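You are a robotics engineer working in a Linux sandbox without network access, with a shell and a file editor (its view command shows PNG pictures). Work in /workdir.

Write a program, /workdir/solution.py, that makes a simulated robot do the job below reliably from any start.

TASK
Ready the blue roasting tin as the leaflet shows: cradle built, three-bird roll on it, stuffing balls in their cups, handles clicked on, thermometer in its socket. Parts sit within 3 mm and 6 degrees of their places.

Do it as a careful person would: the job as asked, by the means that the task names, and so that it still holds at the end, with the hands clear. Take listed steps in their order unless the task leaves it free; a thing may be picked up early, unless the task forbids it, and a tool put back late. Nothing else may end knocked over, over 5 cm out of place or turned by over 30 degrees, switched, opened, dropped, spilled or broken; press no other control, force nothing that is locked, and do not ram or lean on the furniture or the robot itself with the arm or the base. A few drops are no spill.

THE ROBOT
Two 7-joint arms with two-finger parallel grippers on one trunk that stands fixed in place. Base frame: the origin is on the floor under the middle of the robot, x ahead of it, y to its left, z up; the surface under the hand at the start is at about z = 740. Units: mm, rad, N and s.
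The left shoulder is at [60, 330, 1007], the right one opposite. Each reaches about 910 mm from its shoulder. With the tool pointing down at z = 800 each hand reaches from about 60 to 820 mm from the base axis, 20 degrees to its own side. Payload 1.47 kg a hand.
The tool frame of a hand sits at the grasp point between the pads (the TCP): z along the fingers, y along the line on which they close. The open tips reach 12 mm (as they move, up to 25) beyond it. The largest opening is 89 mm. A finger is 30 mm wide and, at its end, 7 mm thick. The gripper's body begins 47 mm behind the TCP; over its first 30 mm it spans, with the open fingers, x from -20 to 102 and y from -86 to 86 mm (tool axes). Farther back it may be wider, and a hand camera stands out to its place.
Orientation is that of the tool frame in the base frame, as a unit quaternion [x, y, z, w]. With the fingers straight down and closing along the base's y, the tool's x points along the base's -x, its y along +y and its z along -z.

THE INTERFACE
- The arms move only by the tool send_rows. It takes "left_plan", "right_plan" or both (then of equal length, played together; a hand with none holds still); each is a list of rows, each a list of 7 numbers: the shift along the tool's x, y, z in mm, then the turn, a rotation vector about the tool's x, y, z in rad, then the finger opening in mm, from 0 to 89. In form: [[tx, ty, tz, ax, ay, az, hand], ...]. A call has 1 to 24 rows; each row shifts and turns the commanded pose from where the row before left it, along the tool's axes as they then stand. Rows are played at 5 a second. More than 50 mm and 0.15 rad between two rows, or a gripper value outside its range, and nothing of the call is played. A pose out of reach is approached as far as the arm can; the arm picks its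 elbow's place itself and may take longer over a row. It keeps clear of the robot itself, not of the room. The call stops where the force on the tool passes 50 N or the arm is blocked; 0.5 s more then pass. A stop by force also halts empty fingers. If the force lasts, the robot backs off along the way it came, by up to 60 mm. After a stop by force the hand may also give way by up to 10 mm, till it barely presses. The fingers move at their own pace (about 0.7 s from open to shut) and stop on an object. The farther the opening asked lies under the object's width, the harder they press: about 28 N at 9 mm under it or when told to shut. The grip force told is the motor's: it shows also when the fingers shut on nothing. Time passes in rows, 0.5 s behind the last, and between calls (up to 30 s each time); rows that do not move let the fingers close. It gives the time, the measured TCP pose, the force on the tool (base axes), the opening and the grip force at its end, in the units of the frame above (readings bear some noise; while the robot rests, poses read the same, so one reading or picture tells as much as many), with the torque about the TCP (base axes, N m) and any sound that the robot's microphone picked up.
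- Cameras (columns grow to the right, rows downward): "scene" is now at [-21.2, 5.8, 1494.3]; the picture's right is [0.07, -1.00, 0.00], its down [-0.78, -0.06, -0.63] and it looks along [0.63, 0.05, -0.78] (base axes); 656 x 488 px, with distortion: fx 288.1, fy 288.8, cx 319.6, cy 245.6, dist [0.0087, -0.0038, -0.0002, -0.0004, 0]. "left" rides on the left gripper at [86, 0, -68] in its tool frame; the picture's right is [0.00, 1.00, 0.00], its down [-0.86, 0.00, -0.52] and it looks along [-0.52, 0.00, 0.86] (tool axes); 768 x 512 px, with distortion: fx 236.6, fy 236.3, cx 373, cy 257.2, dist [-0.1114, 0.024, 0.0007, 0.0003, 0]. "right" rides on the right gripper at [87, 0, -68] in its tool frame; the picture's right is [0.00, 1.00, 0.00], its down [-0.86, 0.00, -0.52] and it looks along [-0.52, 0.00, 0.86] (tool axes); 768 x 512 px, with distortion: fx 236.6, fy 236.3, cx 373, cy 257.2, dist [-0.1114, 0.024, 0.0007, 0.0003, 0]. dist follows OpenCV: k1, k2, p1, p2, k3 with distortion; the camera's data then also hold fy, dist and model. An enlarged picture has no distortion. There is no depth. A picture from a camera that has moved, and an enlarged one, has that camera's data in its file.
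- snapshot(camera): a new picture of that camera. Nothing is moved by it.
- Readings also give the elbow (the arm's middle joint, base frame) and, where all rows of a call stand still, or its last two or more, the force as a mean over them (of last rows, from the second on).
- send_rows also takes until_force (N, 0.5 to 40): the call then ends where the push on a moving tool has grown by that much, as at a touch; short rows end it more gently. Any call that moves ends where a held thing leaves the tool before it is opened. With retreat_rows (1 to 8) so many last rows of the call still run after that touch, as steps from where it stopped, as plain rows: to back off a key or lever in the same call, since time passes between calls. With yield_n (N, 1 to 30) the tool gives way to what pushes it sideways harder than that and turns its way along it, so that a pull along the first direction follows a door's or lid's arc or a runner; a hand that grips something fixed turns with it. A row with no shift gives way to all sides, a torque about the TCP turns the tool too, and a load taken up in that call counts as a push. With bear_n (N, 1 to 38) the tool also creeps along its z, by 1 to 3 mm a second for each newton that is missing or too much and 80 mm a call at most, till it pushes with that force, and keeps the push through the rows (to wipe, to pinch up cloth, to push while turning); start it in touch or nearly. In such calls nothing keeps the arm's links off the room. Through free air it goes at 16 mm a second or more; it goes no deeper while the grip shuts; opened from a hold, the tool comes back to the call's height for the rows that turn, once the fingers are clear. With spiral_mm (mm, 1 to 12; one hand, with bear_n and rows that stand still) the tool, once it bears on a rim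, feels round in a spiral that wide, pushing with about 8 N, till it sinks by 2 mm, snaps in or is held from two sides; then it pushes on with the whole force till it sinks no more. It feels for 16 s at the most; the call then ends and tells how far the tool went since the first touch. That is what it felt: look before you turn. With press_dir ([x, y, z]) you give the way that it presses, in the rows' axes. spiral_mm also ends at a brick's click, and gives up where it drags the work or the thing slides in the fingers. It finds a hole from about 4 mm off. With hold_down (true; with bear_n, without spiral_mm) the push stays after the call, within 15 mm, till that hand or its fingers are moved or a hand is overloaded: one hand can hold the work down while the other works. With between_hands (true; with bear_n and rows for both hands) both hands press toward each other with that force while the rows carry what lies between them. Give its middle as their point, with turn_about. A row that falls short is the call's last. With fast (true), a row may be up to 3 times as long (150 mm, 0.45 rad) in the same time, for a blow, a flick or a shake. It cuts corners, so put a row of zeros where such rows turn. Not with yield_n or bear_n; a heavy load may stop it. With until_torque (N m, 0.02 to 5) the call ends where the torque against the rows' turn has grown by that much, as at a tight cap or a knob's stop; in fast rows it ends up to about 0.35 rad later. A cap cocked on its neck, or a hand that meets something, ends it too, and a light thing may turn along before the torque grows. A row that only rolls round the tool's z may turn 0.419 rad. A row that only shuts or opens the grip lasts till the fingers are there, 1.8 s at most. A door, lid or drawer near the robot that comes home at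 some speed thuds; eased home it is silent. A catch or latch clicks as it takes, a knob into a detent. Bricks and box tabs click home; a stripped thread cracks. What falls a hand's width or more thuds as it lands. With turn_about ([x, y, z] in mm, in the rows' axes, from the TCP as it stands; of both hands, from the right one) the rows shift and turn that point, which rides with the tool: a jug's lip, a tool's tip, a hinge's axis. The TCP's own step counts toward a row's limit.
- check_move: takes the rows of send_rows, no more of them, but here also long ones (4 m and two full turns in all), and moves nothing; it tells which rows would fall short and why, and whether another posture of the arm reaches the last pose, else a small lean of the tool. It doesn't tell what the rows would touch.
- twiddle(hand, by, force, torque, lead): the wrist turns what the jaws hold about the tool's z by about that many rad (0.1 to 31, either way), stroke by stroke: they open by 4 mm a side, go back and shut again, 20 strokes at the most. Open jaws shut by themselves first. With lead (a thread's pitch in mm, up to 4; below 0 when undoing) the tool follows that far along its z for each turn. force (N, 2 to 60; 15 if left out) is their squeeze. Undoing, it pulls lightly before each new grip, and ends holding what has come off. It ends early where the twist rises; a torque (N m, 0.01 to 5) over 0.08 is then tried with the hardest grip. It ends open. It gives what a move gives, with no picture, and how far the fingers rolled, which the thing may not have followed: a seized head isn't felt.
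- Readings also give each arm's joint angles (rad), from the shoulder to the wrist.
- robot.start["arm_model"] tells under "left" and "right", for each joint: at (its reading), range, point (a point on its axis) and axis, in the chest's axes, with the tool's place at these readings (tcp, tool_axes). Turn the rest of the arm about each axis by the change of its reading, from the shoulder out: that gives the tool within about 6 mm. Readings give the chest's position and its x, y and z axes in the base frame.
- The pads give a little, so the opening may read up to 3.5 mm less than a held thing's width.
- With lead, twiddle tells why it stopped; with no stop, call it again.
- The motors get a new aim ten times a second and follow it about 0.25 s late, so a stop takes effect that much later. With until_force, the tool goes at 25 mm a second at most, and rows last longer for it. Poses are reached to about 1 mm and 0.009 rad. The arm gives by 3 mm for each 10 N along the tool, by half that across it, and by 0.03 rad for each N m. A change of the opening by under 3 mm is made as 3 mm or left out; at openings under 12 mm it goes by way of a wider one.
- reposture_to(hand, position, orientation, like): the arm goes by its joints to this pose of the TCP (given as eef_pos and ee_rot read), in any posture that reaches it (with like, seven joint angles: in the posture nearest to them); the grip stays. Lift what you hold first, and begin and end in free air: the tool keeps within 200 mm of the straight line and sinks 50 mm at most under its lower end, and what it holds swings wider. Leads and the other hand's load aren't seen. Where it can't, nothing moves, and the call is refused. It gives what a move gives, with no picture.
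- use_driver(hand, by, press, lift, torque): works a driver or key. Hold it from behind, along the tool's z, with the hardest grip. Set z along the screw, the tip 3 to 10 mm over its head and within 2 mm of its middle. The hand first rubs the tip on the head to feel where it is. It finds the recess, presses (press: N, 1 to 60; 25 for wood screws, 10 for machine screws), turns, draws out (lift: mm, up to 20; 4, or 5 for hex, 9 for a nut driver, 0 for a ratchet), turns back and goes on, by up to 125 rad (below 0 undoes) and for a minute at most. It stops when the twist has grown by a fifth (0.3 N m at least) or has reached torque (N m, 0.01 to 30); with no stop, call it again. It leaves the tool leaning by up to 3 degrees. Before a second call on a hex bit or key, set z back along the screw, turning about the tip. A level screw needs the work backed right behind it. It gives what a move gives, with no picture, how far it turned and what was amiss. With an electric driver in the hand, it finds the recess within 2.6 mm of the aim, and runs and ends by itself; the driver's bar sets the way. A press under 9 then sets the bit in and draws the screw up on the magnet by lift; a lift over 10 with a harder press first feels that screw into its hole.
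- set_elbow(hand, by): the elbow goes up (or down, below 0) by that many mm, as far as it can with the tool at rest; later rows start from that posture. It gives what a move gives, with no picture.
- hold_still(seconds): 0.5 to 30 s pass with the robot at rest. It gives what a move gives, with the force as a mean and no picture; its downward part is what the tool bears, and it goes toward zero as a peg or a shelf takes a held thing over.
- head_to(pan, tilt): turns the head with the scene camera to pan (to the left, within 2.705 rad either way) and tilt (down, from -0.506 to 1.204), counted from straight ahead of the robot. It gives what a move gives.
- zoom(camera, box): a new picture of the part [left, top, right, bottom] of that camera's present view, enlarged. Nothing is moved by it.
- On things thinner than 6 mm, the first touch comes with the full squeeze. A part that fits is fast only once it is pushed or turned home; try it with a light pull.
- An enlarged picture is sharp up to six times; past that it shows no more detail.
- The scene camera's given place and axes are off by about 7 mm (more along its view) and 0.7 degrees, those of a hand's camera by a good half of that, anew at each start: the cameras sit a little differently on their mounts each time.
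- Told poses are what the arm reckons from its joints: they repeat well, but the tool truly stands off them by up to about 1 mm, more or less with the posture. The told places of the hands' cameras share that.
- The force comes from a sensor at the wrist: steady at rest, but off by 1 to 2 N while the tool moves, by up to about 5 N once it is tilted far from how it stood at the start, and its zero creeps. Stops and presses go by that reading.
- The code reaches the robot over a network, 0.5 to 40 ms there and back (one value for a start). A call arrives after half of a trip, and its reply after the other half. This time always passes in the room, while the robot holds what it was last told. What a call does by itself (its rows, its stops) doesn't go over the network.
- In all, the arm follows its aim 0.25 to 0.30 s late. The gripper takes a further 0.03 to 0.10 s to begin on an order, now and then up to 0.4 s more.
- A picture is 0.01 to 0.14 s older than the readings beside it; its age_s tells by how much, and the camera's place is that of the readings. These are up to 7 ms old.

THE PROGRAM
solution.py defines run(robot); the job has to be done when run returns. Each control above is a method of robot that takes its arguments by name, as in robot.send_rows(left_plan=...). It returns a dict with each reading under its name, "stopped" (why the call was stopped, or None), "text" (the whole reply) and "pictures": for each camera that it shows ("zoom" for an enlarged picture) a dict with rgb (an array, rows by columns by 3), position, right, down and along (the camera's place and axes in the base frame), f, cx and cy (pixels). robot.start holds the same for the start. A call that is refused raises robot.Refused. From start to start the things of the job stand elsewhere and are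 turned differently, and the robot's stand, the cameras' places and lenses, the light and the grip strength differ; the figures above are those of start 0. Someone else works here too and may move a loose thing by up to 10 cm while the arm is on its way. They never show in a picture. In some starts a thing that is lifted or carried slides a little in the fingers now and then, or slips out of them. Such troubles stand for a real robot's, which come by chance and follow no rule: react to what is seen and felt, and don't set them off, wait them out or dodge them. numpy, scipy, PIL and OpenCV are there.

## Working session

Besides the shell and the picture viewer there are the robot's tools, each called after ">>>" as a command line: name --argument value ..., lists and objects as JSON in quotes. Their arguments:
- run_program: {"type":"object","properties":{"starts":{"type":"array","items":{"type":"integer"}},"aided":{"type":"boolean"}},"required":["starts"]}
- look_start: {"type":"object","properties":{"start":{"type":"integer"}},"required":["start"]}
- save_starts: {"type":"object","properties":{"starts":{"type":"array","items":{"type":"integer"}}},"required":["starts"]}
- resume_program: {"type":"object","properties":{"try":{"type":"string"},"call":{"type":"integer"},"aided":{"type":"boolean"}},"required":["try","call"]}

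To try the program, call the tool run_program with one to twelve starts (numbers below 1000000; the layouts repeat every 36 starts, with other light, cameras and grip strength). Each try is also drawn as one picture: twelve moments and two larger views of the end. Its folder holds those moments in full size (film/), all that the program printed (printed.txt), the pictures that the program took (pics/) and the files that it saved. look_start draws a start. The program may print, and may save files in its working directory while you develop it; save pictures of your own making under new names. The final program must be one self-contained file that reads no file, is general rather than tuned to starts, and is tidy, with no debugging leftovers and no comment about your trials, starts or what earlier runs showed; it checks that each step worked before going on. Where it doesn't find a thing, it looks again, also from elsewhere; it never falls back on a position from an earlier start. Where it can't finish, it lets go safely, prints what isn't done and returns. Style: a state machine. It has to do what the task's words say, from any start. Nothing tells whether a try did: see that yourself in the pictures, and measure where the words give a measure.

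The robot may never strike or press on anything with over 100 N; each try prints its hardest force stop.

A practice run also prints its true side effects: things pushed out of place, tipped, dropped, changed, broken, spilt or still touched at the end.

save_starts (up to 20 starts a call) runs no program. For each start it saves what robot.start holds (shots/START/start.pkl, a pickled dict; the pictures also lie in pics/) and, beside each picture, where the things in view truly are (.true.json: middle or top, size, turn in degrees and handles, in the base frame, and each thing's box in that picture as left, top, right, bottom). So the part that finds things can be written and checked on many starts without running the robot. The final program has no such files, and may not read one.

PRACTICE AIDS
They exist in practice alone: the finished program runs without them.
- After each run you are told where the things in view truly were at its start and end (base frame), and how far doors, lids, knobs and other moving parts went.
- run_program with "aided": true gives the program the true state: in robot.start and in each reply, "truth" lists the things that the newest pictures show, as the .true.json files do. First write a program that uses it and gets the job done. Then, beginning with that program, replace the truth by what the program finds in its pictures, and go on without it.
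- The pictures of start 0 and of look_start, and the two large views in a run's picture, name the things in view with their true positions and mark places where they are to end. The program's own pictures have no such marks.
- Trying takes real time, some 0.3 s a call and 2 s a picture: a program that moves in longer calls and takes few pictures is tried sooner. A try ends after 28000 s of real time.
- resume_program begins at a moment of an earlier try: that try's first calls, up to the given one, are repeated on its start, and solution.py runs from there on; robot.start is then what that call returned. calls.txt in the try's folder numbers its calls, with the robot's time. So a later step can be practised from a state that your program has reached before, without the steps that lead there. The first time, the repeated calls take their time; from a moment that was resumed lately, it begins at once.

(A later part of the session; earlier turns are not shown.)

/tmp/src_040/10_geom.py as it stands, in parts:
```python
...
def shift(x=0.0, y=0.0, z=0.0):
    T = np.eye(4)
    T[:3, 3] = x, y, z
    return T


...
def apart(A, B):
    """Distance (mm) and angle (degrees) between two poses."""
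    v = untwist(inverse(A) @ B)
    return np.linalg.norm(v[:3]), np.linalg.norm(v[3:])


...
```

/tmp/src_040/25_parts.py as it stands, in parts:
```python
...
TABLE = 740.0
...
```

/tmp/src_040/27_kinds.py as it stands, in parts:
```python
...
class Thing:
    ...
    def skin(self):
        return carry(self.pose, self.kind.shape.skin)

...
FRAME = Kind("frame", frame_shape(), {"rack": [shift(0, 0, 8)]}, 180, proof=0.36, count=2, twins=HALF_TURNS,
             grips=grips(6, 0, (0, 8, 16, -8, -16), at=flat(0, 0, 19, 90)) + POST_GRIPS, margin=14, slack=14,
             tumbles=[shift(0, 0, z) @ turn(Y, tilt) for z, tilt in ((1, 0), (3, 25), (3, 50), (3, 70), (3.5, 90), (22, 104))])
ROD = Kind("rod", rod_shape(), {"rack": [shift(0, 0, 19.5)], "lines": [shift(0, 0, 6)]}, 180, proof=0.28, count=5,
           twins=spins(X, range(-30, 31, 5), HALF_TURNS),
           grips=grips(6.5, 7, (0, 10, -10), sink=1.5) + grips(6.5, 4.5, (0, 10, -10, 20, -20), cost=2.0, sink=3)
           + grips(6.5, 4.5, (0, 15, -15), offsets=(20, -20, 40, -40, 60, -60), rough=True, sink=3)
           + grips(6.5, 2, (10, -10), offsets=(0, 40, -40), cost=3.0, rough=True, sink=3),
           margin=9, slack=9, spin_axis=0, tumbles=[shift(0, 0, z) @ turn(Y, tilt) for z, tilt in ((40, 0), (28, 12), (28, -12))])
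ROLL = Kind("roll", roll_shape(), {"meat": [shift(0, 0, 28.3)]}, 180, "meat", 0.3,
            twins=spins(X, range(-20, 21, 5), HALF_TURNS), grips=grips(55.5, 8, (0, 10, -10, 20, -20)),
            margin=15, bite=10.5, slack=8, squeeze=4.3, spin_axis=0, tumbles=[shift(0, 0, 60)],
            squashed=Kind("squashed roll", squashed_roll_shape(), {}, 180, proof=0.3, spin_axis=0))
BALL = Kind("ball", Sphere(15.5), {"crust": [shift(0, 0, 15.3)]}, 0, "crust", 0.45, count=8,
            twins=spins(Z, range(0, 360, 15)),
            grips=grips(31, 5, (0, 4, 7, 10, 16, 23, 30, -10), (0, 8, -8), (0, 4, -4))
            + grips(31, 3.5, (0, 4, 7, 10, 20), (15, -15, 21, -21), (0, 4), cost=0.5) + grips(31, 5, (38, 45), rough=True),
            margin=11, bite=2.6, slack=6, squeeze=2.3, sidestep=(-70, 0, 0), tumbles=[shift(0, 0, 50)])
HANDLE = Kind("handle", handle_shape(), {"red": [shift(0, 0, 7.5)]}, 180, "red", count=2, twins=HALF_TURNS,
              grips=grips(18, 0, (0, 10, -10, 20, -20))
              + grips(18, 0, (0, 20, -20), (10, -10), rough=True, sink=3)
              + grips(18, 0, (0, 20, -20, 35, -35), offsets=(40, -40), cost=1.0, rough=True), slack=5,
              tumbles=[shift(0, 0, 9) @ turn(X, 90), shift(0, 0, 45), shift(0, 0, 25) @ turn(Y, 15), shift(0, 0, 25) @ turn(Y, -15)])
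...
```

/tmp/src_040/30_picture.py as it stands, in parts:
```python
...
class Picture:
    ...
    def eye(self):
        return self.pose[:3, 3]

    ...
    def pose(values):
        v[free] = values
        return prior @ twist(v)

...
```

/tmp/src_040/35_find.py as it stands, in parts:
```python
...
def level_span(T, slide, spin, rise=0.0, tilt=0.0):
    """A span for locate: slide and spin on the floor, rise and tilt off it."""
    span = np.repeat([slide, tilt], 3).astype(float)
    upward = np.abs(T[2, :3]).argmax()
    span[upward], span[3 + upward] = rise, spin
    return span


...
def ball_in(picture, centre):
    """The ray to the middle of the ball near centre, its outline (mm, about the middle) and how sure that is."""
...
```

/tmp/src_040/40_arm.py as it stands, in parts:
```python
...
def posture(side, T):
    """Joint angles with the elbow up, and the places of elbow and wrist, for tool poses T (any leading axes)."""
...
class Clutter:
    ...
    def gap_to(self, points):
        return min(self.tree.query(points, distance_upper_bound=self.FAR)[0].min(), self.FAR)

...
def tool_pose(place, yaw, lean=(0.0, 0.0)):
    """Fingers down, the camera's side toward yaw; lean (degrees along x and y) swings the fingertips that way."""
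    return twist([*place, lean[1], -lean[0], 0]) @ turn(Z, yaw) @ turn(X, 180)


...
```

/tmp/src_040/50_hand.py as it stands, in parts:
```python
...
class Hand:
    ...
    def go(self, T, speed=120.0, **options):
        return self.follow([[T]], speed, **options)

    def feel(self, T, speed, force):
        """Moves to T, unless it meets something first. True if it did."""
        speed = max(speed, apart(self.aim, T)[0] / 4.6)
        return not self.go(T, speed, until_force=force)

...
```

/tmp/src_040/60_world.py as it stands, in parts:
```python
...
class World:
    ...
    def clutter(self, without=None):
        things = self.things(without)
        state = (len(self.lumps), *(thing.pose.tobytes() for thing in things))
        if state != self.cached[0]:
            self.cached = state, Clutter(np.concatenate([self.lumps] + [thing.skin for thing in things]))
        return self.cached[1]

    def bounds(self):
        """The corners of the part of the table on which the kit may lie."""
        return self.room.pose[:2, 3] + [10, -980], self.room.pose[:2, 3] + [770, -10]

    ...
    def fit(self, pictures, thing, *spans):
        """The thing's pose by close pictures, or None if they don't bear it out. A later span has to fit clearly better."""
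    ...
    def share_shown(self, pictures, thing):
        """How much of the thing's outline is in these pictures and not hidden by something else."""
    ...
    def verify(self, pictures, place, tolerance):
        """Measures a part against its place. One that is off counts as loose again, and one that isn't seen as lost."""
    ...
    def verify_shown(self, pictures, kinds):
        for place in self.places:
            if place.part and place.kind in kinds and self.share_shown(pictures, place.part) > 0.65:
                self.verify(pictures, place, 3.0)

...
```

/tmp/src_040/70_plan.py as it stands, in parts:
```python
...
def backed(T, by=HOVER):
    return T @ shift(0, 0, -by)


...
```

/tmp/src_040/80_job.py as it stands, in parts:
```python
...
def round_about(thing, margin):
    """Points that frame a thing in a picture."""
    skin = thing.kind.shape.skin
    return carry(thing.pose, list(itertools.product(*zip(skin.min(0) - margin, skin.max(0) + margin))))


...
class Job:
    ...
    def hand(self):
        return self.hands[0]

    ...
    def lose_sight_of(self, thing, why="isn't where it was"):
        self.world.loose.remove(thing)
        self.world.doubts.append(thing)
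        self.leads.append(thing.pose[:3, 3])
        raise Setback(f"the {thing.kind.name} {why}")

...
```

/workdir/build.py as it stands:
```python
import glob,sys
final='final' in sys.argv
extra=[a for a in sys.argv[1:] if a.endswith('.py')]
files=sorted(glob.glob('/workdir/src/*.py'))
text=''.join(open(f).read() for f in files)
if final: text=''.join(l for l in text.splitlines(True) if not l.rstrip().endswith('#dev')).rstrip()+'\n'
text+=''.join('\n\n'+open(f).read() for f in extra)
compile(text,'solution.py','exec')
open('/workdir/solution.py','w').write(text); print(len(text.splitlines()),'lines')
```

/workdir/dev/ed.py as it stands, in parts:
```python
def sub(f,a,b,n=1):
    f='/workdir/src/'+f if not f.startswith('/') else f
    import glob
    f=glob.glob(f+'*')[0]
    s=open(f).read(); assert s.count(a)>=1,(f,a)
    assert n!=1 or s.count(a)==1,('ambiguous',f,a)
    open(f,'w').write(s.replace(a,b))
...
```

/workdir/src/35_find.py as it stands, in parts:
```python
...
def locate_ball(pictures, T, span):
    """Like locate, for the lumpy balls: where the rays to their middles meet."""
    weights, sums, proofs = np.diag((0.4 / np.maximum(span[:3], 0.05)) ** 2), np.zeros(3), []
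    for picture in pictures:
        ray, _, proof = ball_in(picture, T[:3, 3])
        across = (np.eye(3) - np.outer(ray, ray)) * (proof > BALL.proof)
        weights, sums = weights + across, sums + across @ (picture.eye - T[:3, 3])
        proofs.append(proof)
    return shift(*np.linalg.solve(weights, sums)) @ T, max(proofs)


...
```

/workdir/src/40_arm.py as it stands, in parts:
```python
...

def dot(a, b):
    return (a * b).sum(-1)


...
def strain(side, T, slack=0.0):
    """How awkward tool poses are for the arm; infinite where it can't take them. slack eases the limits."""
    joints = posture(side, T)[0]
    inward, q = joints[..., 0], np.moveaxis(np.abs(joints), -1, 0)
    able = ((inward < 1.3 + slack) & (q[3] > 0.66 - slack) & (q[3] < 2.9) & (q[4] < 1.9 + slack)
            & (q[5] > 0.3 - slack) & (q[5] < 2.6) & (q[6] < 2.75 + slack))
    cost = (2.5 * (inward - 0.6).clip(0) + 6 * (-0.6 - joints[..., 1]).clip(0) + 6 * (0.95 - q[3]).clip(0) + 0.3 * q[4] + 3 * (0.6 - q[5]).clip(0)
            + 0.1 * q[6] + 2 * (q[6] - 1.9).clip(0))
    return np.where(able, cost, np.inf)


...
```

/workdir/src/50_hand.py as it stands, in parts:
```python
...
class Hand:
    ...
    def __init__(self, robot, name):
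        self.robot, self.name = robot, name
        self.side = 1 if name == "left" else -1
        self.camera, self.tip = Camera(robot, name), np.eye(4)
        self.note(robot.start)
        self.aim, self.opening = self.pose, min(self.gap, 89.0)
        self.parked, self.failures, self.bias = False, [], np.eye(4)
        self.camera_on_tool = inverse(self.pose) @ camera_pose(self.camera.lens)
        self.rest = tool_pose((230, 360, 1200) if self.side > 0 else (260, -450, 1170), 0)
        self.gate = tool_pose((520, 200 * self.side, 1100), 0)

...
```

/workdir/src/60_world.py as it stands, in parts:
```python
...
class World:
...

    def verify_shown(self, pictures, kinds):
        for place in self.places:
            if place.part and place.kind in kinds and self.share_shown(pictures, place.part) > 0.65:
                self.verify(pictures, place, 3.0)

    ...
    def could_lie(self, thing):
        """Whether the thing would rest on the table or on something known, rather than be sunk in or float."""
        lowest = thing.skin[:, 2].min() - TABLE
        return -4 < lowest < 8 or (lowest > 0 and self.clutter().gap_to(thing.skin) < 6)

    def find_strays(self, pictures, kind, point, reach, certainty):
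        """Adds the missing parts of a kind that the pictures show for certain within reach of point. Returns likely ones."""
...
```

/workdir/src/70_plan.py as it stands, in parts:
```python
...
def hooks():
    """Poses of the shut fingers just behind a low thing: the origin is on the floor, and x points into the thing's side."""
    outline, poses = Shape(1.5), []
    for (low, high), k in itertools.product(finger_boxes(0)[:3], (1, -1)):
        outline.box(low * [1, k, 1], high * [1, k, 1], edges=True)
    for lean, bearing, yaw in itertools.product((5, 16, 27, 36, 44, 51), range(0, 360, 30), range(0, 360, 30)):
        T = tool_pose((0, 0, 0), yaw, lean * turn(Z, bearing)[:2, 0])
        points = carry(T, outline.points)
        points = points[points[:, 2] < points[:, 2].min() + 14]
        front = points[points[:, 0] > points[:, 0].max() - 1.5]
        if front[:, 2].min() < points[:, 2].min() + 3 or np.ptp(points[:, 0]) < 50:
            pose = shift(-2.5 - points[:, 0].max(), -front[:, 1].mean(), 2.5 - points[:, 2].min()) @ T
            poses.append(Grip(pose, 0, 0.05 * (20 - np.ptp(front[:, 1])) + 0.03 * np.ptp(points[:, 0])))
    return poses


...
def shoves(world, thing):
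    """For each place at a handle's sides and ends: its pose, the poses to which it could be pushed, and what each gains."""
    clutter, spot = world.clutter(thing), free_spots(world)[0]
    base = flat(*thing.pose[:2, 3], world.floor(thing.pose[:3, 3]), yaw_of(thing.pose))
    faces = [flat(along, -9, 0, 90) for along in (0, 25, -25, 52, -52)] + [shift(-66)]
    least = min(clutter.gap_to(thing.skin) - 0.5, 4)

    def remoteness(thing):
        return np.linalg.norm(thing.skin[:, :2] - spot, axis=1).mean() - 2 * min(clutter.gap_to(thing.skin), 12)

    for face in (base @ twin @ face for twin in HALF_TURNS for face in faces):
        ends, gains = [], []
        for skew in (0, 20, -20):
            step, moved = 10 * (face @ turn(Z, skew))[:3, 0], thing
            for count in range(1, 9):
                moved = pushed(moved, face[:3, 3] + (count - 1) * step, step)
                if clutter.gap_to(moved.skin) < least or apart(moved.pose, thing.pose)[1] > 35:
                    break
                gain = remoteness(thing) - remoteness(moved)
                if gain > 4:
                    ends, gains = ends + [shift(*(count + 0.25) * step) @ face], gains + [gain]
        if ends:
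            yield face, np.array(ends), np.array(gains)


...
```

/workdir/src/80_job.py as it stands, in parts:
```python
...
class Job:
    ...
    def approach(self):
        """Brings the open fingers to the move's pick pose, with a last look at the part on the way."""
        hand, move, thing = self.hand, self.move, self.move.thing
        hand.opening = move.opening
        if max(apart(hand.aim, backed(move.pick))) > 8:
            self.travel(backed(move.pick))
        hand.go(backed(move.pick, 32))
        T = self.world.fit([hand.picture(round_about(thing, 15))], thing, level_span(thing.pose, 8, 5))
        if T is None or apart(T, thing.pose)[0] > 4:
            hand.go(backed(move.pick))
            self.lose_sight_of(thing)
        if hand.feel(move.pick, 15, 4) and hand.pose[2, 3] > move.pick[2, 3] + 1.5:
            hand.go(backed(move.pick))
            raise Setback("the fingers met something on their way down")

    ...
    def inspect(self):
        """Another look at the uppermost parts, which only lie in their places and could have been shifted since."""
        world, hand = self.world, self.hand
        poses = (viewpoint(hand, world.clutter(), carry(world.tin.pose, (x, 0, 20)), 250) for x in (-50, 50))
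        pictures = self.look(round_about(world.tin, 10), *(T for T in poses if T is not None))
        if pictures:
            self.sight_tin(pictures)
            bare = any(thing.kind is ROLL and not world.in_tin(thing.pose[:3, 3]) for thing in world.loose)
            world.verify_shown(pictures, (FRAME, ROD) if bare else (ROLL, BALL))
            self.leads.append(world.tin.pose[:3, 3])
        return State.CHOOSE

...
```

```bash
cd /workdir; python3 - <<'EOF'
import sys; sys.path.insert(0,'dev')
from ed import *
sub('35_find','''    """Like locate, for the lumpy balls: where the rays to their middles meet."""
    weights, sums, proofs = np.diag((0.4 / np.maximum(span[:3], 0.05)) ** 2), np.zeros(3), []
    for picture in pictures:
        ray, _, proof = ball_in(picture, T[:3, 3])
        across = (np.eye(3) - np.outer(ray, ray)) * (proof > BALL.proof)
        weights, sums = weights + across, sums + across @ (picture.eye - T[:3, 3])''','''    """Like locate, for the lumpy balls: where the rays to their middles meet. These seem 1 mm too high from the side."""
    weights, sums, proofs, middle = np.diag((0.4 / np.maximum(span[:3], 0.05)) ** 2), np.zeros(3), [], T[:3, 3] + Z
    for picture in pictures:
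        ray, _, proof = ball_in(picture, middle)
        across = (np.eye(3) - np.outer(ray, ray)) * (proof > BALL.proof)
        weights, sums = weights + across, sums + across @ (picture.eye - middle)''')
sub('60_world','''    def verify_shown(self, pictures, kinds):''','''    def verify_shown(self, pictures, kinds, tolerance):''')
sub('60_world','''self.verify(pictures, place, 3.0)''','''self.verify(pictures, place, tolerance)''')
sub('80_job','''            world.verify_shown(pictures, (FRAME, ROD) if bare else (ROLL, BALL))''','''            topped = any(part.kind is HANDLE for part in world.placed)
            world.verify_shown(pictures, (FRAME, ROD) if bare else (ROLL, BALL), 4.2 if topped else 3.0)''')
sub('80_job','''        T = self.world.fit([hand.picture(round_about(thing, 15))], thing, level_span(thing.pose, 8, 5))
        if T is None or apart(T, thing.pose)[0] > 4:
            hand.go(backed(move.pick))
            self.lose_sight_of(thing)
        if hand.feel(move.pick, 15, 4) and hand.pose[2, 3] > move.pick[2, 3] + 1.5:''','''        pictures = [hand.picture(round_about(thing, 15))]
        if self.world.share_shown(pictures, thing) > 0.35:
            T = self.world.fit(pictures, thing, level_span(thing.pose, 8, 5))
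            if T is None or apart(T, thing.pose)[0] > 4:
                hand.go(backed(move.pick))
                self.lose_sight_of(thing)
        if hand.feel(move.pick, 15, 4) and hand.pose[2, 3] > move.pick[2, 3] + (1.5 if move.grip else 5.5):''')
sub('70_plan','''shift(-2.5 - points[:, 0].max()''','''shift(-3 - points[:, 0].max()''')
sub('70_plan','''shift(*(count + 0.25) * step)''','''shift(*(count + 0.3) * step)''')
sub('40_arm','''def dot(a, b):''','''def parking_place(side):
    return np.array([230.0, 360.0, 1200.0] if side > 0 else [260.0, -450.0, 1170.0])


def dot(a, b):''')
sub('40_arm','''    """How awkward tool poses are for the arm; infinite where it can't take them. slack eases the limits."""
    joints = posture(side, T)[0]
''','''    """How awkward tool poses are for the arm; infinite where it can't take them. slack eases the limits."""
    joints = posture(side, T)[0]
    to_other_hand = np.linalg.norm(T[..., :3, 3] - 247 * T[..., :3, 2] - parking_place(-side) - 60 * Z, axis=-1)
''')
sub('40_arm','''    able = ((inward < 1.3 + slack) & (q[3] > 0.66 - slack) & (q[3] < 2.9) & (q[4] < 1.9 + slack)
            & (q[5] > 0.3 - slack) & (q[5] < 2.6) & (q[6] < 2.75 + slack))
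    cost = (2.5 * (inward - 0.6).clip(0) + 6 * (-0.6 - joints[..., 1]).clip(0) + 6 * (0.95 - q[3]).clip(0) + 0.3 * q[4] + 3 * (0.6 - q[5]).clip(0)
            + 0.1 * q[6] + 2 * (q[6] - 1.9).clip(0))''','''    able = ((inward < 1.3 + slack) & (q[3] > 0.66 - slack) & (q[3] < 2.9) & (q[4] < 1.9 + slack)
            & (q[5] > 0.3 - slack) & (q[5] < 2.6) & (q[6] < 2.75 + slack) & (to_other_hand > 200 - 200 * slack))
    cost = (2.5 * (inward - 0.6).clip(0) + 6 * (-0.6 - joints[..., 1]).clip(0) + 6 * (0.95 - q[3]).clip(0)
            + 0.3 * q[4] + 3 * (0.6 - q[5]).clip(0) + 0.1 * q[6] + 2 * (q[6] - 1.9).clip(0))''')
sub('50_hand','''tool_pose((230, 360, 1200) if self.side > 0 else (260, -450, 1170), 0)''','''tool_pose(parking_place(self.side), 0)''')
sub('60_world','''        """Whether the thing would rest on the table or on something known, rather than be sunk in or float."""
        lowest = thing.skin[:, 2].min() - TABLE
        return -4 < lowest < 8 or (lowest > 0 and self.clutter().gap_to(thing.skin) < 6)''','''        """Whether the thing would rest on the table or on something known, rather than be sunk in or float."""
        lowest, (low, high) = thing.skin[:, 2].min() - TABLE, self.bounds()
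        if (thing.pose[:2, 3] < low - 10).any() or (thing.pose[:2, 3] > high + 10).any():
            return False
        return -4 < lowest < 8 or (lowest > 0 and self.clutter().gap_to(thing.skin) < 6)''')
EOF
grep -n "def room_shape" -A22 src/25_parts.py; sed -n 33,128p src/25_parts.py | grep -n "def frame_shape" -A16; cat dev/synth.py
```

```text
121:def room_shape():
122-    """Origin on the table's near left corner; its skin is the side wall with the window sill, and the back wall."""
123-    s = Shape(6.0).line([(0, -900, 0), (0, 0, 0), (807, 0, 0), (807, -200, 0)])
124-    s.skin = (Shape(mesh=16.0).prism([(-400, 0), (807, 0), (807, 0.1)], 0, 640).box((-400, -68, 225), (365, 0, 255))
125-              .prism([(807, 0), (807, -1000), (807.1, 0)], 0, 400)).skin
126-    return s
127-
128-
3:def frame_shape():
4-    """Origin in the middle of the lower edge, x across the plate."""
5-    s = Shape(2.0)
6-    half = [(57.8, 0), (57.8, 75.2), (47.85, 75.2), (46.05, 38.7), (37.5, 38.7), (37.5, 44.1), (34.75, 48.3),
7-            (28.15, 48.3), (25.4, 44.1), (25.4, 32.6), (16.6, 32.6), (16.6, 38.05), (13.85, 42.25), (7.2, 42.25),
8-            (4.45, 38.05), (4.45, 22.1)]
9-    s.extrusion(half + [(-y, z) for y, z in half[::-1]], -3, 3, ALONG_X).box((-3, -57.8, 0), (3, 57.8, 22.1))
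10-    for k in (1, -1):
11-        for y0, y1, z in ((4.45, 57.8, 32.6), (25.4, 57.8, 38.7), (4.45, 16.6, 38.05), (25.4, 37.5, 44.1),
12-                          (7.2, 13.85, 42.25), (28.15, 34.75, 48.3), (47.85, 57.8, 75.2)):
13-            s.box((-3, k * y0, 22), (3, k * y1, z))
14-        s.cylinder(3, 75.2, 86, shift(0, k * 53), rims=(1,)).circle(2, 87, shift(0, k * 53))
15-    return s
16-
17-
18-def rod_shape():
19-    s = Shape(3.0).cylinder(3.25, -101, 101, ALONG_X, rims=())
import sys; sys.path.insert(0,'/workdir/dev')
from plantest2 import *
LAY=pickle.load(open('/workdir/dev/layouts.pkl','rb'))
AREA={'thermometer':((690,-110),(885,230)),'handle':((380,120),(760,505)),'ball':((390,-370),(940,130)),'roll':((620,-330),(830,-140))}
def case(name,seed):
    rnd=np.random.default_rng(seed); k=int(rnd.integers(18)); j=v._revive(LAY[k],{},R); w=j.world; w.steps=leaflet_steps(); kind=KINDS[name]
    off=w.room.pose[:2,3]-[280,516]
    mine=[p for p in w.places if p.kind is kind]; keep=mine[int(rnd.integers(len(mine)))]
    for p in w.places:
        if PARTS.index(p.kind)<=PARTS.index(kind) and p is not keep:
            ts=[t for t in w.loose if t.kind is p.kind]; w.install(ts[0],p)
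    w.loose=[t for t in w.loose if t.kind is not kind]
    from scipy.spatial import cKDTree
    if name=='thermometer':
        near=(w.lumps[:,0]-off[0]>690)&(w.lumps[:,1]-off[1]>-100); w.lumps=w.lumps[~near]
    cl=w.clutter(); flat2=cKDTree(cl.points[cl.points[:,2]<TABLE+45][:,:2])
    while True:
        xy=rnd.uniform(*AREA[name])+off; yaw=rnd.uniform(0,360) if name!='handle' or rnd.random()<.4 else rnd.normal(0,18)
        rests=list(kind.rests.values())[-1]; T=flat(*xy,w.floor((*xy,0)),yaw)@rests[int(rnd.integers(len(rests)))]; t=Thing(kind,T)
        if w.in_tin(T[:3,3]) or len({w.floor(p) for p in t.skin[::7]})>1: continue
        if w.floor(T[:3,3])>TABLE:
            if cl.gap_to(t.skin)>2: break
        elif flat2.query(t.skin[:,:2])[0].min()>2.5 and t.skin[:,1].max()<w.room.pose[1,3]-2 and not(t.skin[:,0].max()>w.leaflets[0].pose[0,3] and abs(xy[1]-w.leaflets[0].pose[1,3])<230): break
    w.loose.append(t); return k,j,t,off
if __name__=='__main__':
    name=sys.argv[1]; seeds=range(*map(int,sys.argv[2].split(':'))) if ':' in sys.argv[2] else map(int,sys.argv[2].split(',')); bad=[]; n=0
    for seed in seeds:
        k,j,t,off=case(name,seed); w=j.world; T=t.pose; gap=w.clutter(t).gap_to(t.skin); t0=time.time()
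        nxt={'roll':BALL,'ball':HANDLE,'handle':THERMOMETER}.get(name)
        out=play(w,list(w.hands),stop=nxt); ok=not any('NONE' in o or '!' in o for o in out) and len(out)<8; n+=1
        if not ok: bad.append(seed)
        if not ok or len(sys.argv)>3: print(seed,'L',k,(T[:2,3]-off).round(),'at',T[:2,3].round(),'yaw',round(yaw_of(T)),'gap',round(gap,1),' '.join(out)[:110],round(time.time()-t0),flush=True)
    print(name,len(bad),'of',n,','.join(map(str,bad)))
```

```bash
cd /workdir; python3 build.py; python3 dev/plantest2.py 3 2>&1 | tail -3 | cut -c1-250; rm -rf /tmp/src_042; cp -r src /tmp/src_042
```

```text
2464 lines
3 (517.9 158.7 740.0 yaw 0.7 z l l l l l l l l l l l l l r r r l>rest5 l l>drag(-0,-28,-78) l no thermometer 21
```

>>> run_program --starts '[3,4,6,8,10,13,14,15]'

```text
start 3: the program ran to its end; ended at 1226 s after 749 calls; force stops 0; side effects: none; picture: runs/042_start3/film.png
truly, at the start (base frame, mm): blue roasting tin middle [519.0, 159.0, 758.0], turned 1.0 degrees; cradle frame middle [422.0, 404.0, 791.0], turned -70.0 degrees; cradle frame middle [438.0, 359.0, 791.0], turned -70.0 degrees; cradle rod middle [595.0, 500.0, 759.0], turned -95.0 degrees; cradle rod middle [627.0, 498.0, 759.0], turned -95.0 degrees; cradle rod middle [659.0, 495.0, 759.0], turned -95.0 degrees; cradle rod middle [691.0, 492.0, 759.0], turned -95.0 degrees; cradle rod middle [723.0, 490.0, 759.0], turned -95.0 degrees; three-bird roll middle [629.0, -140.0, 772.0], turned -90.0 degrees; stuffing ball middle [715.0, -37.0, 755.0], turned 151.0 degrees; stuffing ball middle [504.0, -198.0, 759.0], turned -146.0 degrees; stuffing ball middle [366.0, -83.0, 755.0], turned 26.0 degrees; stuffing ball middle [429.0,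 -112.0, 755.0], turned -11.0 degrees; stuffing ball middle [618.0, 12.0, 755.0], turned 107.0 degrees; stuffing ball middle [373.0, -9.0, 755.0], turned -86.0 degrees; stuffing ball middle [792.0, -113.0, 755.0], turned -23.0 degrees
truly, at the end (base frame, mm): blue roasting tin middle [519.0, 159.0, 758.0], turned 1.0 degrees; cradle frame middle [614.0, 161.0, 787.0], turned -179.0 degrees; cradle frame middle [424.0, 158.0, 787.0], turned -179.0 degrees; cradle rod middle [516.0, 201.0, 786.0], turned 1.0 degrees; cradle rod middle [519.0, 117.0, 786.0], turned -179.0 degrees; cradle rod middle [518.0, 181.0, 780.0], turned -179.0 degrees; cradle rod middle [518.0, 160.0, 770.0], turned -179.0 degrees; cradle rod middle [519.0, 138.0, 780.0], turned -179.0 degrees; three-bird roll middle [519.0, 159.0, 803.0], turned 1.0 degrees; stuffing ball middle [485.0, 245.0, 759.0], turned -133.0 degrees; stuffing ball middle [552.0, 75.0, 759.0], turned 169.0 degrees; stuffing ball middle [487.0, 73.0, 759.0], turned -4.0 degrees; stuffing ball middle [550.0, 247.0, 759.0], turned 80.0 degrees; stuffing ball middle [618.0, 75.0, 759.0], turned 116.0 degrees; stuffing ball middle [616.0, 246.0, 759.0], turned -129.0 degrees; stuffing ball middle [419.0, 243.0, 759.0], turned -12.0 degrees
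slid rod [ 1.1  0.   1.7 -0.   1.3 -0. ]
slid roll [ 0.2  0.   1.5  0.  -0.9  0. ]
setback in GRASP the fingers missed the thermometer
setback in AIM there is no clear way for the arm

start 4: the program ran to its end; ended at 1309 s after 791 calls; force stops 0; side effects: none; picture: runs/042_start4/film.png
truly, at the start (base frame, mm): blue roasting tin middle [565.0, 60.0, 758.0], turned -90.0 degrees; cradle frame middle [457.0, 315.0, 791.0], turned -81.0 degrees; cradle frame middle [465.0, 268.0, 791.0], turned -81.0 degrees; cradle rod middle [614.0, 342.0, 759.0], turned -91.0 degrees; cradle rod middle [646.0, 341.0, 759.0], turned -91.0 degrees; cradle rod middle [678.0, 340.0, 759.0], turned -91.0 degrees; cradle rod middle [710.0, 339.0, 759.0], turned -91.0 degrees; cradle rod middle [742.0, 339.0, 759.0], turned -91.0 degrees; three-bird roll middle [629.0, -240.0, 772.0], turned -90.0 degrees; stuffing ball middle [810.0, -200.0, 755.0], turned -102.0 degrees; stuffing ball middle [557.0, -267.0, 759.0], turned 166.0 degrees; stuffing ball middle [755.0, -225.0, 755.0], turned 174.0 degrees; stuffing ball middle [304.0, -179.0, 755.0], turned -61.0 degrees; stuffing ball middle [364.0, -35.0, 755.0], turned -128.0 degrees; stuffing ball middle [332.0, -279.0, 755.0], turned 176.0 degrees; stuffing ball middle [470.0, -338.0, 760.0], turned -66.0 degrees
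truly, at the end (base frame, mm): blue roasting tin middle [565.0, 60.0, 758.0], turned -90.0 degrees; cradle frame middle [565.0, -35.0, 787.0], turned -90.0 degrees; cradle frame middle [565.0, 155.0, 787.0], turned -90.0 degrees; cradle rod middle [565.0, 61.0, 770.0], turned 89.0 degrees; cradle rod middle [587.0, 61.0, 780.0], turned 90.0 degrees; cradle rod middle [543.0, 62.0, 780.0], turned 90.0 degrees; cradle rod middle [607.0, 61.0, 786.0], turned 90.0 degrees; cradle rod middle [524.0, 61.0, 786.0], turned 90.0 degrees; three-bird roll middle [565.0, 61.0, 803.0], turned -90.0 degrees; stuffing ball middle [480.0, 159.0, 759.0], turned -117.0 degrees; stuffing ball middle [651.0, 27.0, 759.0], turned 166.0 degrees; stuffing ball middle [651.0, -39.0, 759.0], turned 159.0 degrees; stuffing ball middle [650.0, 93.0, 759.0], turned 179.0 degrees; stuffing ball middle [650.0, 159.0, 759.0], turned -84.0 degrees; stuffing ball middle [480.0, 94.0, 759.0], turned 31.0 degrees; stuffing ball middle [478.0, -39.0, 759.0], turned -148.0 degrees
setback in CHECK the ball doesn't sit right
setback in CHECK the ball doesn't sit right

start 6: the program ran to its end; ended at 1562 s after 757 calls; force stops 0; side effects: none; picture: runs/042_start6/film.png
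truly, at the start (base frame, mm): blue roasting tin middle [615.0, 110.0, 758.0], turned -90.0 degrees; cradle frame middle [497.0, 357.0, 791.0], turned -82.0 degrees; cradle frame middle [504.0, 310.0, 791.0], turned -82.0 degrees; cradle rod middle [663.0, 384.0, 759.0], turned -88.0 degrees; cradle rod middle [695.0, 386.0, 759.0], turned -88.0 degrees; cradle rod middle [727.0, 387.0, 759.0], turned -88.0 degrees; cradle rod middle [759.0, 388.0, 759.0], turned -88.0 degrees; cradle rod middle [791.0, 389.0, 759.0], turned -88.0 degrees; three-bird roll middle [701.0, -186.0, 772.0], turned -91.0 degrees; stuffing ball middle [459.0, -102.0, 755.0], turned 10.0 degrees; stuffing ball middle [772.0, -244.0, 756.0], turned 75.0 degrees; stuffing ball middle [544.0, -91.0, 759.0], turned 67.0 degrees; stuffing ball middle [800.0, -157.0, 755.0], turned -90.0 degrees; stuffing ball middle [793.0, -78.0, 755.0], turned 178.0 degrees; stuffing ball middle [372.0, -107.0, 755.0], turned -138.0 degrees; stuffing ball middle [585.0, -176.0, 759.0], turned 28.0 degrees
truly, at the end (base frame, mm): blue roasting tin middle [615.0, 110.0, 758.0], turned -90.0 degrees; cradle frame middle [614.0, 15.0, 787.0], turned -90.0 degrees; cradle frame middle [615.0, 205.0, 787.0], turned -90.0 degrees; cradle rod middle [616.0, 112.0, 770.0], turned 90.0 degrees; cradle rod middle [637.0, 110.0, 780.0], turned 90.0 degrees; cradle rod middle [593.0, 111.0, 780.0], turned 90.0 degrees; cradle rod middle [657.0, 110.0, 786.0], turned 90.0 degrees; cradle rod middle [573.0, 108.0, 786.0], turned -90.0 degrees; three-bird roll middle [615.0, 108.0, 803.0], turned -90.0 degrees; stuffing ball middle [701.0, 11.0, 759.0], turned 63.0 degrees; stuffing ball middle [530.0, 77.0, 759.0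], turned 0.0 degrees; stuffing ball middle [701.0, 77.0, 759.0], turned 52.0 degrees; stuffing ball middle [530.0, 13.0, 759.0], turned -108.0 degrees; stuffing ball middle [530.0, 143.0, 759.0], turned 133.0 degrees; stuffing ball middle [700.0, 143.0, 759.0], turned -76.0 degrees; stuffing ball middle [560.0, 85.0, 759.0], turned -60.0 degrees
slid rod [ 0.6 -0.  -0.9  0.  -0.   0. ]
slid rod [ 0.5 -0.  -1.2 -0.   0.6 -0. ]
setback in LIFT the rod didn't come up
LOST rod [790. 390. 825.] 297
setback in LIFT the roll didn't come up
LOST roll [ 701. -186.  838.] 375
slid roll [ 1.4 -0.   1.   0.   2.9  0. ]
slid roll [-2.3 -0.   3.5  0.   2.2  0. ]
setback in LIFT the ball didn't come up
setback in SEAT the ball has slipped out of the fingers
LOST ball [701.   8. 783.] 460
setback in GRASP the ball isn't where it was
setback in CHOOSE the ball can't be brought to its place
setback in CHOOSE the ball can't be brought to its place
setback in CHOOSE the ball can't be brought to its place
setback in CHOOSE the ball can't be brought to its place
setback in CHOOSE the ball can't be brought to its place
setback in CHOOSE the ball can't be brought to its place
Stopped because the ball can't be brought to its place. Not in place: 1 x ball, 2 x handle, 1 x thermometer

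start 8: the program ran to its end; ended at 1075 s after 659 calls; force stops 0; side effects: none; picture: runs/042_start8/film.png
truly, at the start (base frame, mm): blue roasting tin middle [615.0, 60.0, 758.0], turned -90.0 degrees; cradle frame middle [530.0, 301.0, 791.0], turned -86.0 degrees; cradle frame middle [534.0, 253.0, 791.0], turned -86.0 degrees; cradle rod middle [646.0, 387.0, 759.0], turned -79.0 degrees; cradle rod middle [678.0, 393.0, 759.0], turned -79.0 degrees; cradle rod middle [709.0, 399.0, 759.0], turned -79.0 degrees; cradle rod middle [741.0, 405.0, 759.0], turned -79.0 degrees; cradle rod middle [772.0, 411.0, 759.0], turned -79.0 degrees; three-bird roll middle [679.0, -240.0, 772.0], turned -90.0 degrees; stuffing ball middle [472.0, -202.0, 755.0], turned 134.0 degrees; stuffing ball middle [819.0, -177.0, 755.0], turned -91.0 degrees; stuffing ball middle [605.0, -318.0, 759.0], turned -26.0 degrees; stuffing ball middle [785.0, -127.0, 755.0], turned -171.0 degrees; stuffing ball middle [472.0, -142.0, 755.0], turned 50.0 degrees; stuffing ball middle [610.0, -184.0, 759.0], turned 138.0 degrees; stuffing ball middle [359.0, -144.0, 755.0], turned 31.0 degrees
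truly, at the end (base frame, mm): blue roasting tin middle [615.0, 60.0, 758.0], turned -90.0 degrees; cradle frame middle [615.0, -35.0, 787.0], turned -90.0 degrees; cradle frame middle [614.0, 155.0, 787.0], turned -90.0 degrees; cradle rod middle [657.0, 59.0, 786.0], turned 90.0 degrees; cradle rod middle [593.0, 62.0, 780.0], turned -90.0 degrees; cradle rod middle [637.0, 61.0, 780.0], turned -90.0 degrees; cradle rod middle [615.0, 61.0, 770.0], turned -90.0 degrees; cradle rod middle [572.0, 62.0, 786.0], turned -90.0 degrees; three-bird roll middle [615.0, 61.0, 803.0], turned -90.0 degrees; stuffing ball middle [700.0, 92.0, 759.0], turned 148.0 degrees; stuffing ball middle [530.0, 159.0, 759.0], turned -106.0 degrees; stuffing ball middle [530.0, 28.0, 759.0], turned -27.0 degrees; stuffing ball middle [529.0, 93.0, 759.0], turned 136.0 degrees; stuffing ball middle [701.0, -38.0, 759.0], turned 34.0 degrees; stuffing ball middle [701.0, 28.0, 759.0], turned 122.0 degrees; stuffing ball middle [701.0, 159.0, 759.0], turned 91.0 degrees

start 10: the program ran to its end; ended at 1181 s after 738 calls; force stops 0; side effects: none; picture: runs/042_start10/film.png
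truly, at the start (base frame, mm): blue roasting tin middle [522.0, 85.0, 758.0], turned -169.0 degrees; cradle frame middle [432.0, 334.0, 791.0], turned -74.0 degrees; cradle frame middle [445.0, 288.0, 791.0], turned -74.0 degrees; cradle rod middle [610.0, 412.0, 759.0], turned -96.0 degrees; cradle rod middle [642.0, 409.0, 759.0], turned -96.0 degrees; cradle rod middle [674.0, 406.0, 759.0], turned -96.0 degrees; cradle rod middle [705.0, 403.0, 759.0], turned -96.0 degrees; cradle rod middle [737.0, 399.0, 759.0], turned -96.0 degrees; three-bird roll middle [629.0, -190.0, 772.0], turned -90.0 degrees; stuffing ball middle [717.0, -99.0, 755.0], turned -134.0 degrees; stuffing ball middle [410.0, -96.0, 755.0], turned -72.0 degrees; stuffing ball middle [361.0, -186.0, 755.0], turned 60.0 degrees; stuffing ball middle [366.0, -275.0, 755.0], turned -18.0 degrees; stuffing ball middle [549.0, -142.0, 759.0], turned 121.0 degrees; stuffing ball middle [718.0, -187.0, 755.0], turned 77.0 degrees; stuffing ball middle [815.0, -113.0, 755.0], turned -34.0 degrees
truly, at the end (base frame, mm): blue roasting tin middle [522.0, 85.0, 758.0], turned -169.0 degrees; cradle frame middle [429.0, 68.0, 787.0], turned -169.0 degrees; cradle frame middle [615.0, 102.0, 787.0], turned -169.0 degrees; cradle rod middle [521.0, 85.0, 770.0], turned -169.0 degrees; cradle rod middle [526.0, 63.0, 780.0], turned -169.0 degrees; cradle rod middle [518.0, 107.0, 780.0], turned -169.0 degrees; cradle rod middle [529.0, 44.0, 786.0], turned -169.0 degrees; cradle rod middle [514.0, 126.0, 786.0], turned -170.0 degrees; three-bird roll middle [523.0, 85.0, 803.0], turned -169.0 degrees; stuffing ball middle [441.0, -19.0, 759.0], turned -34.0 degrees; stuffing ball middle [506.0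, -6.0, 759.0], turned -109.0 degrees; stuffing ball middle [539.0, 175.0, 759.0], turned 40.0 degrees; stuffing ball middle [474.0, 163.0, 759.0], turned 66.0 degrees; stuffing ball middle [603.0, 189.0, 759.0], turned 86.0 degrees; stuffing ball middle [634.0, 18.0, 759.0], turned 177.0 degrees; stuffing ball middle [409.0, 151.0, 759.0], turned 141.0 degrees
slid rod [ 0.7  0.  -0.2  0.  -0.1 -0. ]
setback in CHECK the ball doesn't sit right
setback in AIM there is no clear way for the arm
setback in CHECK the thermometer doesn't sit right

start 13: the program ran to its end; ended at 1010 s after 642 calls; force stops 0; side effects: none; picture: runs/042_start13/film.png
truly, at the start (base frame, mm): blue roasting tin middle [565.0, 60.0, 758.0], turned -90.0 degrees; cradle frame middle [458.0, 300.0, 791.0], turned -83.0 degrees; cradle frame middle [463.0, 253.0, 791.0], turned -83.0 degrees; cradle rod middle [616.0, 357.0, 759.0], turned -86.0 degrees; cradle rod middle [648.0, 360.0, 759.0], turned -86.0 degrees; cradle rod middle [680.0, 362.0, 759.0], turned -86.0 degrees; cradle rod middle [712.0, 365.0, 759.0], turned -86.0 degrees; cradle rod middle [744.0, 367.0, 759.0], turned -86.0 degrees; three-bird roll middle [629.0, -240.0, 772.0], turned -90.0 degrees; stuffing ball middle [337.0, 23.0, 755.0], turned -23.0 degrees; stuffing ball middle [331.0, -167.0, 755.0], turned -143.0 degrees; stuffing ball middle [764.0, -179.0, 755.0], turned -116.0 degrees; stuffing ball middle [321.0, -324.0, 755.0], turned -126.0 degrees; stuffing ball middle [513.0, -319.0, 759.0], turned -97.0 degrees; stuffing ball middle [405.0, -7.0, 755.0], turned 62.0 degrees; stuffing ball middle [719.0, -269.0, 755.0], turned -25.0 degrees
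truly, at the end (base frame, mm): blue roasting tin middle [565.0, 60.0, 758.0], turned -90.0 degrees; cradle frame middle [565.0, -35.0, 787.0], turned -90.0 degrees; cradle frame middle [564.0, 155.0, 787.0], turned -90.0 degrees; cradle rod middle [565.0, 61.0, 770.0], turned -90.0 degrees; cradle rod middle [587.0, 60.0, 780.0], turned -90.0 degrees; cradle rod middle [543.0, 61.0, 780.0], turned -90.0 degrees; cradle rod middle [607.0, 61.0, 786.0], turned -90.0 degrees; cradle rod middle [523.0, 60.0, 786.0], turned -90.0 degrees; three-bird roll middle [565.0, 60.0, 803.0], turned -90.0 degrees; stuffing ball middle [479.0, 26.0, 759.0], turned 22.0 degrees; stuffing ball middle [480.0, -40.0, 759.0], turned -173.0 degrees; stuffing ball middle [650.0, 94.0, 759.0], turned -131.0 degrees; stuffing ball middle [480.0, 159.0, 759.0], turned 46.0 degrees; stuffing ball middle [651.0, -38.0, 759.0], turned -97.0 degrees; stuffing ball middle [650.0, 159.0, 759.0], turned 108.0 degrees; stuffing ball middle [651.0, 28.0, 759.0], turned -25.0 degrees
slid rod [ 2.4  0.   1.3  0.  -2.4 -0. ]

start 14: the program ran to its end; ended at 684 s after 401 calls; force stops 0; side effects: roast roll broken; picture: runs/042_start14/film.png
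truly, at the start (base frame, mm): blue roasting tin middle [615.0, 60.0, 758.0], turned -90.0 degrees; cradle frame middle [558.0, 309.0, 791.0], turned -89.0 degrees; cradle frame middle [559.0, 261.0, 791.0], turned -89.0 degrees; cradle rod middle [659.0, 336.0, 759.0], turned -89.0 degrees; cradle rod middle [691.0, 337.0, 759.0], turned -89.0 degrees; cradle rod middle [723.0, 337.0, 759.0], turned -89.0 degrees; cradle rod middle [755.0, 338.0, 759.0], turned -89.0 degrees; cradle rod middle [787.0, 338.0, 759.0], turned -89.0 degrees; three-bird roll middle [679.0, -240.0, 772.0], turned -90.0 degrees; stuffing ball middle [535.0, -143.0, 759.0], turned -129.0 degrees; stuffing ball middle [354.0, -267.0, 755.0], turned -70.0 degrees; stuffing ball middle [350.0, -40.0, 755.0], turned -55.0 degrees; stuffing ball middle [411.0, -117.0, 755.0], turned 7.0 degrees; stuffing ball middle [414.0, 102.0, 755.0], turned 24.0 degrees; stuffing ball middle [435.0, -254.0, 755.0], turned -151.0 degrees; stuffing ball middle [615.0, -326.0, 759.0], turned 88.0 degrees
truly, at the end (base frame, mm): blue roasting tin middle [615.0, 60.0, 758.0], turned -90.0 degrees; cradle frame middle [615.0, -35.0, 787.0], turned -90.0 degrees; cradle frame middle [615.0, 155.0, 787.0], turned -90.0 degrees; cradle rod middle [615.0, 61.0, 770.0], turned 90.0 degrees; cradle rod middle [636.0, 60.0, 780.0], turned 90.0 degrees; cradle rod middle [594.0, 60.0, 780.0], turned 90.0 degrees; cradle rod middle [657.0, 61.0, 786.0], turned 90.0 degrees; cradle rod middle [574.0, 61.0, 786.0], turned 90.0 degrees; three-bird roll middle [714.0, -236.0, 769.0], turned -90.0 degrees; stuffing ball middle [535.0, -143.0, 759.0], turned -129.0 degrees; stuffing ball middle [354.0, -267.0, 755.0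], turned -70.0 degrees; stuffing ball middle [350.0, -40.0, 755.0], turned -55.0 degrees; stuffing ball middle [411.0, -117.0, 755.0], turned 7.0 degrees; stuffing ball middle [414.0, 102.0, 755.0], turned 24.0 degrees; stuffing ball middle [435.0, -254.0, 755.0], turned -151.0 degrees; stuffing ball middle [615.0, -326.0, 759.0], turned 88.0 degrees
slid rod [ 0.6 -0.  -1.1  0.  -0.3  0. ]
setback in LIFT the roll didn't come up
setback in CARRY the roll has slipped out of the fingers
LOST roll [615.  60. 865.] 312
setback in CHOOSE a roll is not in sight
setback in LIFT the roll didn't come up
setback in CARRY the roll has slipped out of the fingers
LOST roll [612.  58. 867.] 374
setback in CHOOSE a roll is not in sight
Stopped because a roll is not in sight. Not in place: 1 x roll, 8 x ball, 2 x handle, 1 x thermometer

start 15: the program ran to its end; ended at 1130 s after 704 calls; force stops 0; side effects: none; picture: runs/042_start15/film.png
truly, at the start (base frame, mm): blue roasting tin middle [565.0, 110.0, 758.0], turned -90.0 degrees; cradle frame middle [419.0, 368.0, 791.0], turned -87.0 degrees; cradle frame middle [422.0, 320.0, 791.0], turned -87.0 degrees; cradle rod middle [611.0, 389.0, 759.0], turned -92.0 degrees; cradle rod middle [643.0, 388.0, 759.0], turned -92.0 degrees; cradle rod middle [675.0, 387.0, 759.0], turned -92.0 degrees; cradle rod middle [707.0, 386.0, 759.0], turned -92.0 degrees; cradle rod middle [739.0, 385.0, 759.0], turned -92.0 degrees; three-bird roll middle [629.0, -190.0, 772.0], turned -90.0 degrees; stuffing ball middle [414.0, 125.0, 755.0], turned -110.0 degrees; stuffing ball middle [513.0, -99.0, 759.0], turned -82.0 degrees; stuffing ball middle [492.0, -267.0, 759.0], turned -5.0 degrees; stuffing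 ball middle [360.0, -186.0, 755.0], turned 137.0 degrees; stuffing ball middle [384.0, -11.0, 755.0], turned 30.0 degrees; stuffing ball middle [774.0, -144.0, 755.0], turned -53.0 degrees; stuffing ball middle [393.0, -119.0, 755.0], turned 93.0 degrees
truly, at the end (base frame, mm): blue roasting tin middle [565.0, 110.0, 758.0], turned -90.0 degrees; cradle frame middle [565.0, 16.0, 787.0], turned -90.0 degrees; cradle frame middle [565.0, 205.0, 787.0], turned -90.0 degrees; cradle rod middle [565.0, 111.0, 770.0], turned 90.0 degrees; cradle rod middle [587.0, 111.0, 780.0], turned 90.0 degrees; cradle rod middle [543.0, 111.0, 780.0], turned 90.0 degrees; cradle rod middle [606.0, 111.0, 786.0], turned 90.0 degrees; cradle rod middle [523.0, 111.0, 786.0], turned 90.0 degrees; three-bird roll middle [565.0, 110.0, 803.0], turned -90.0 degrees; stuffing ball middle [650.0, 144.0, 759.0], turned -80.0 degrees; stuffing ball middle [649.0, 77.0, 759.0], turned -164.0 degrees; stuffing ball middle [479.0, 143.0, 759.0], turned -4.0 degrees; stuffing ball middle [479.0, 77.0, 759.0], turned 108.0 degrees; stuffing ball middle [650.0, 209.0, 759.0], turned 76.0 degrees; stuffing ball middle [479.0, 209.0, 759.0], turned -68.0 degrees; stuffing ball middle [651.0, 12.0, 759.0], turned 64.0 degrees
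slid rod [ 0.5  0.  -0.8 -0.   0.   0. ]
slid handle [ 0.3 -0.   2.3 -0.   0.7  0. ]
```

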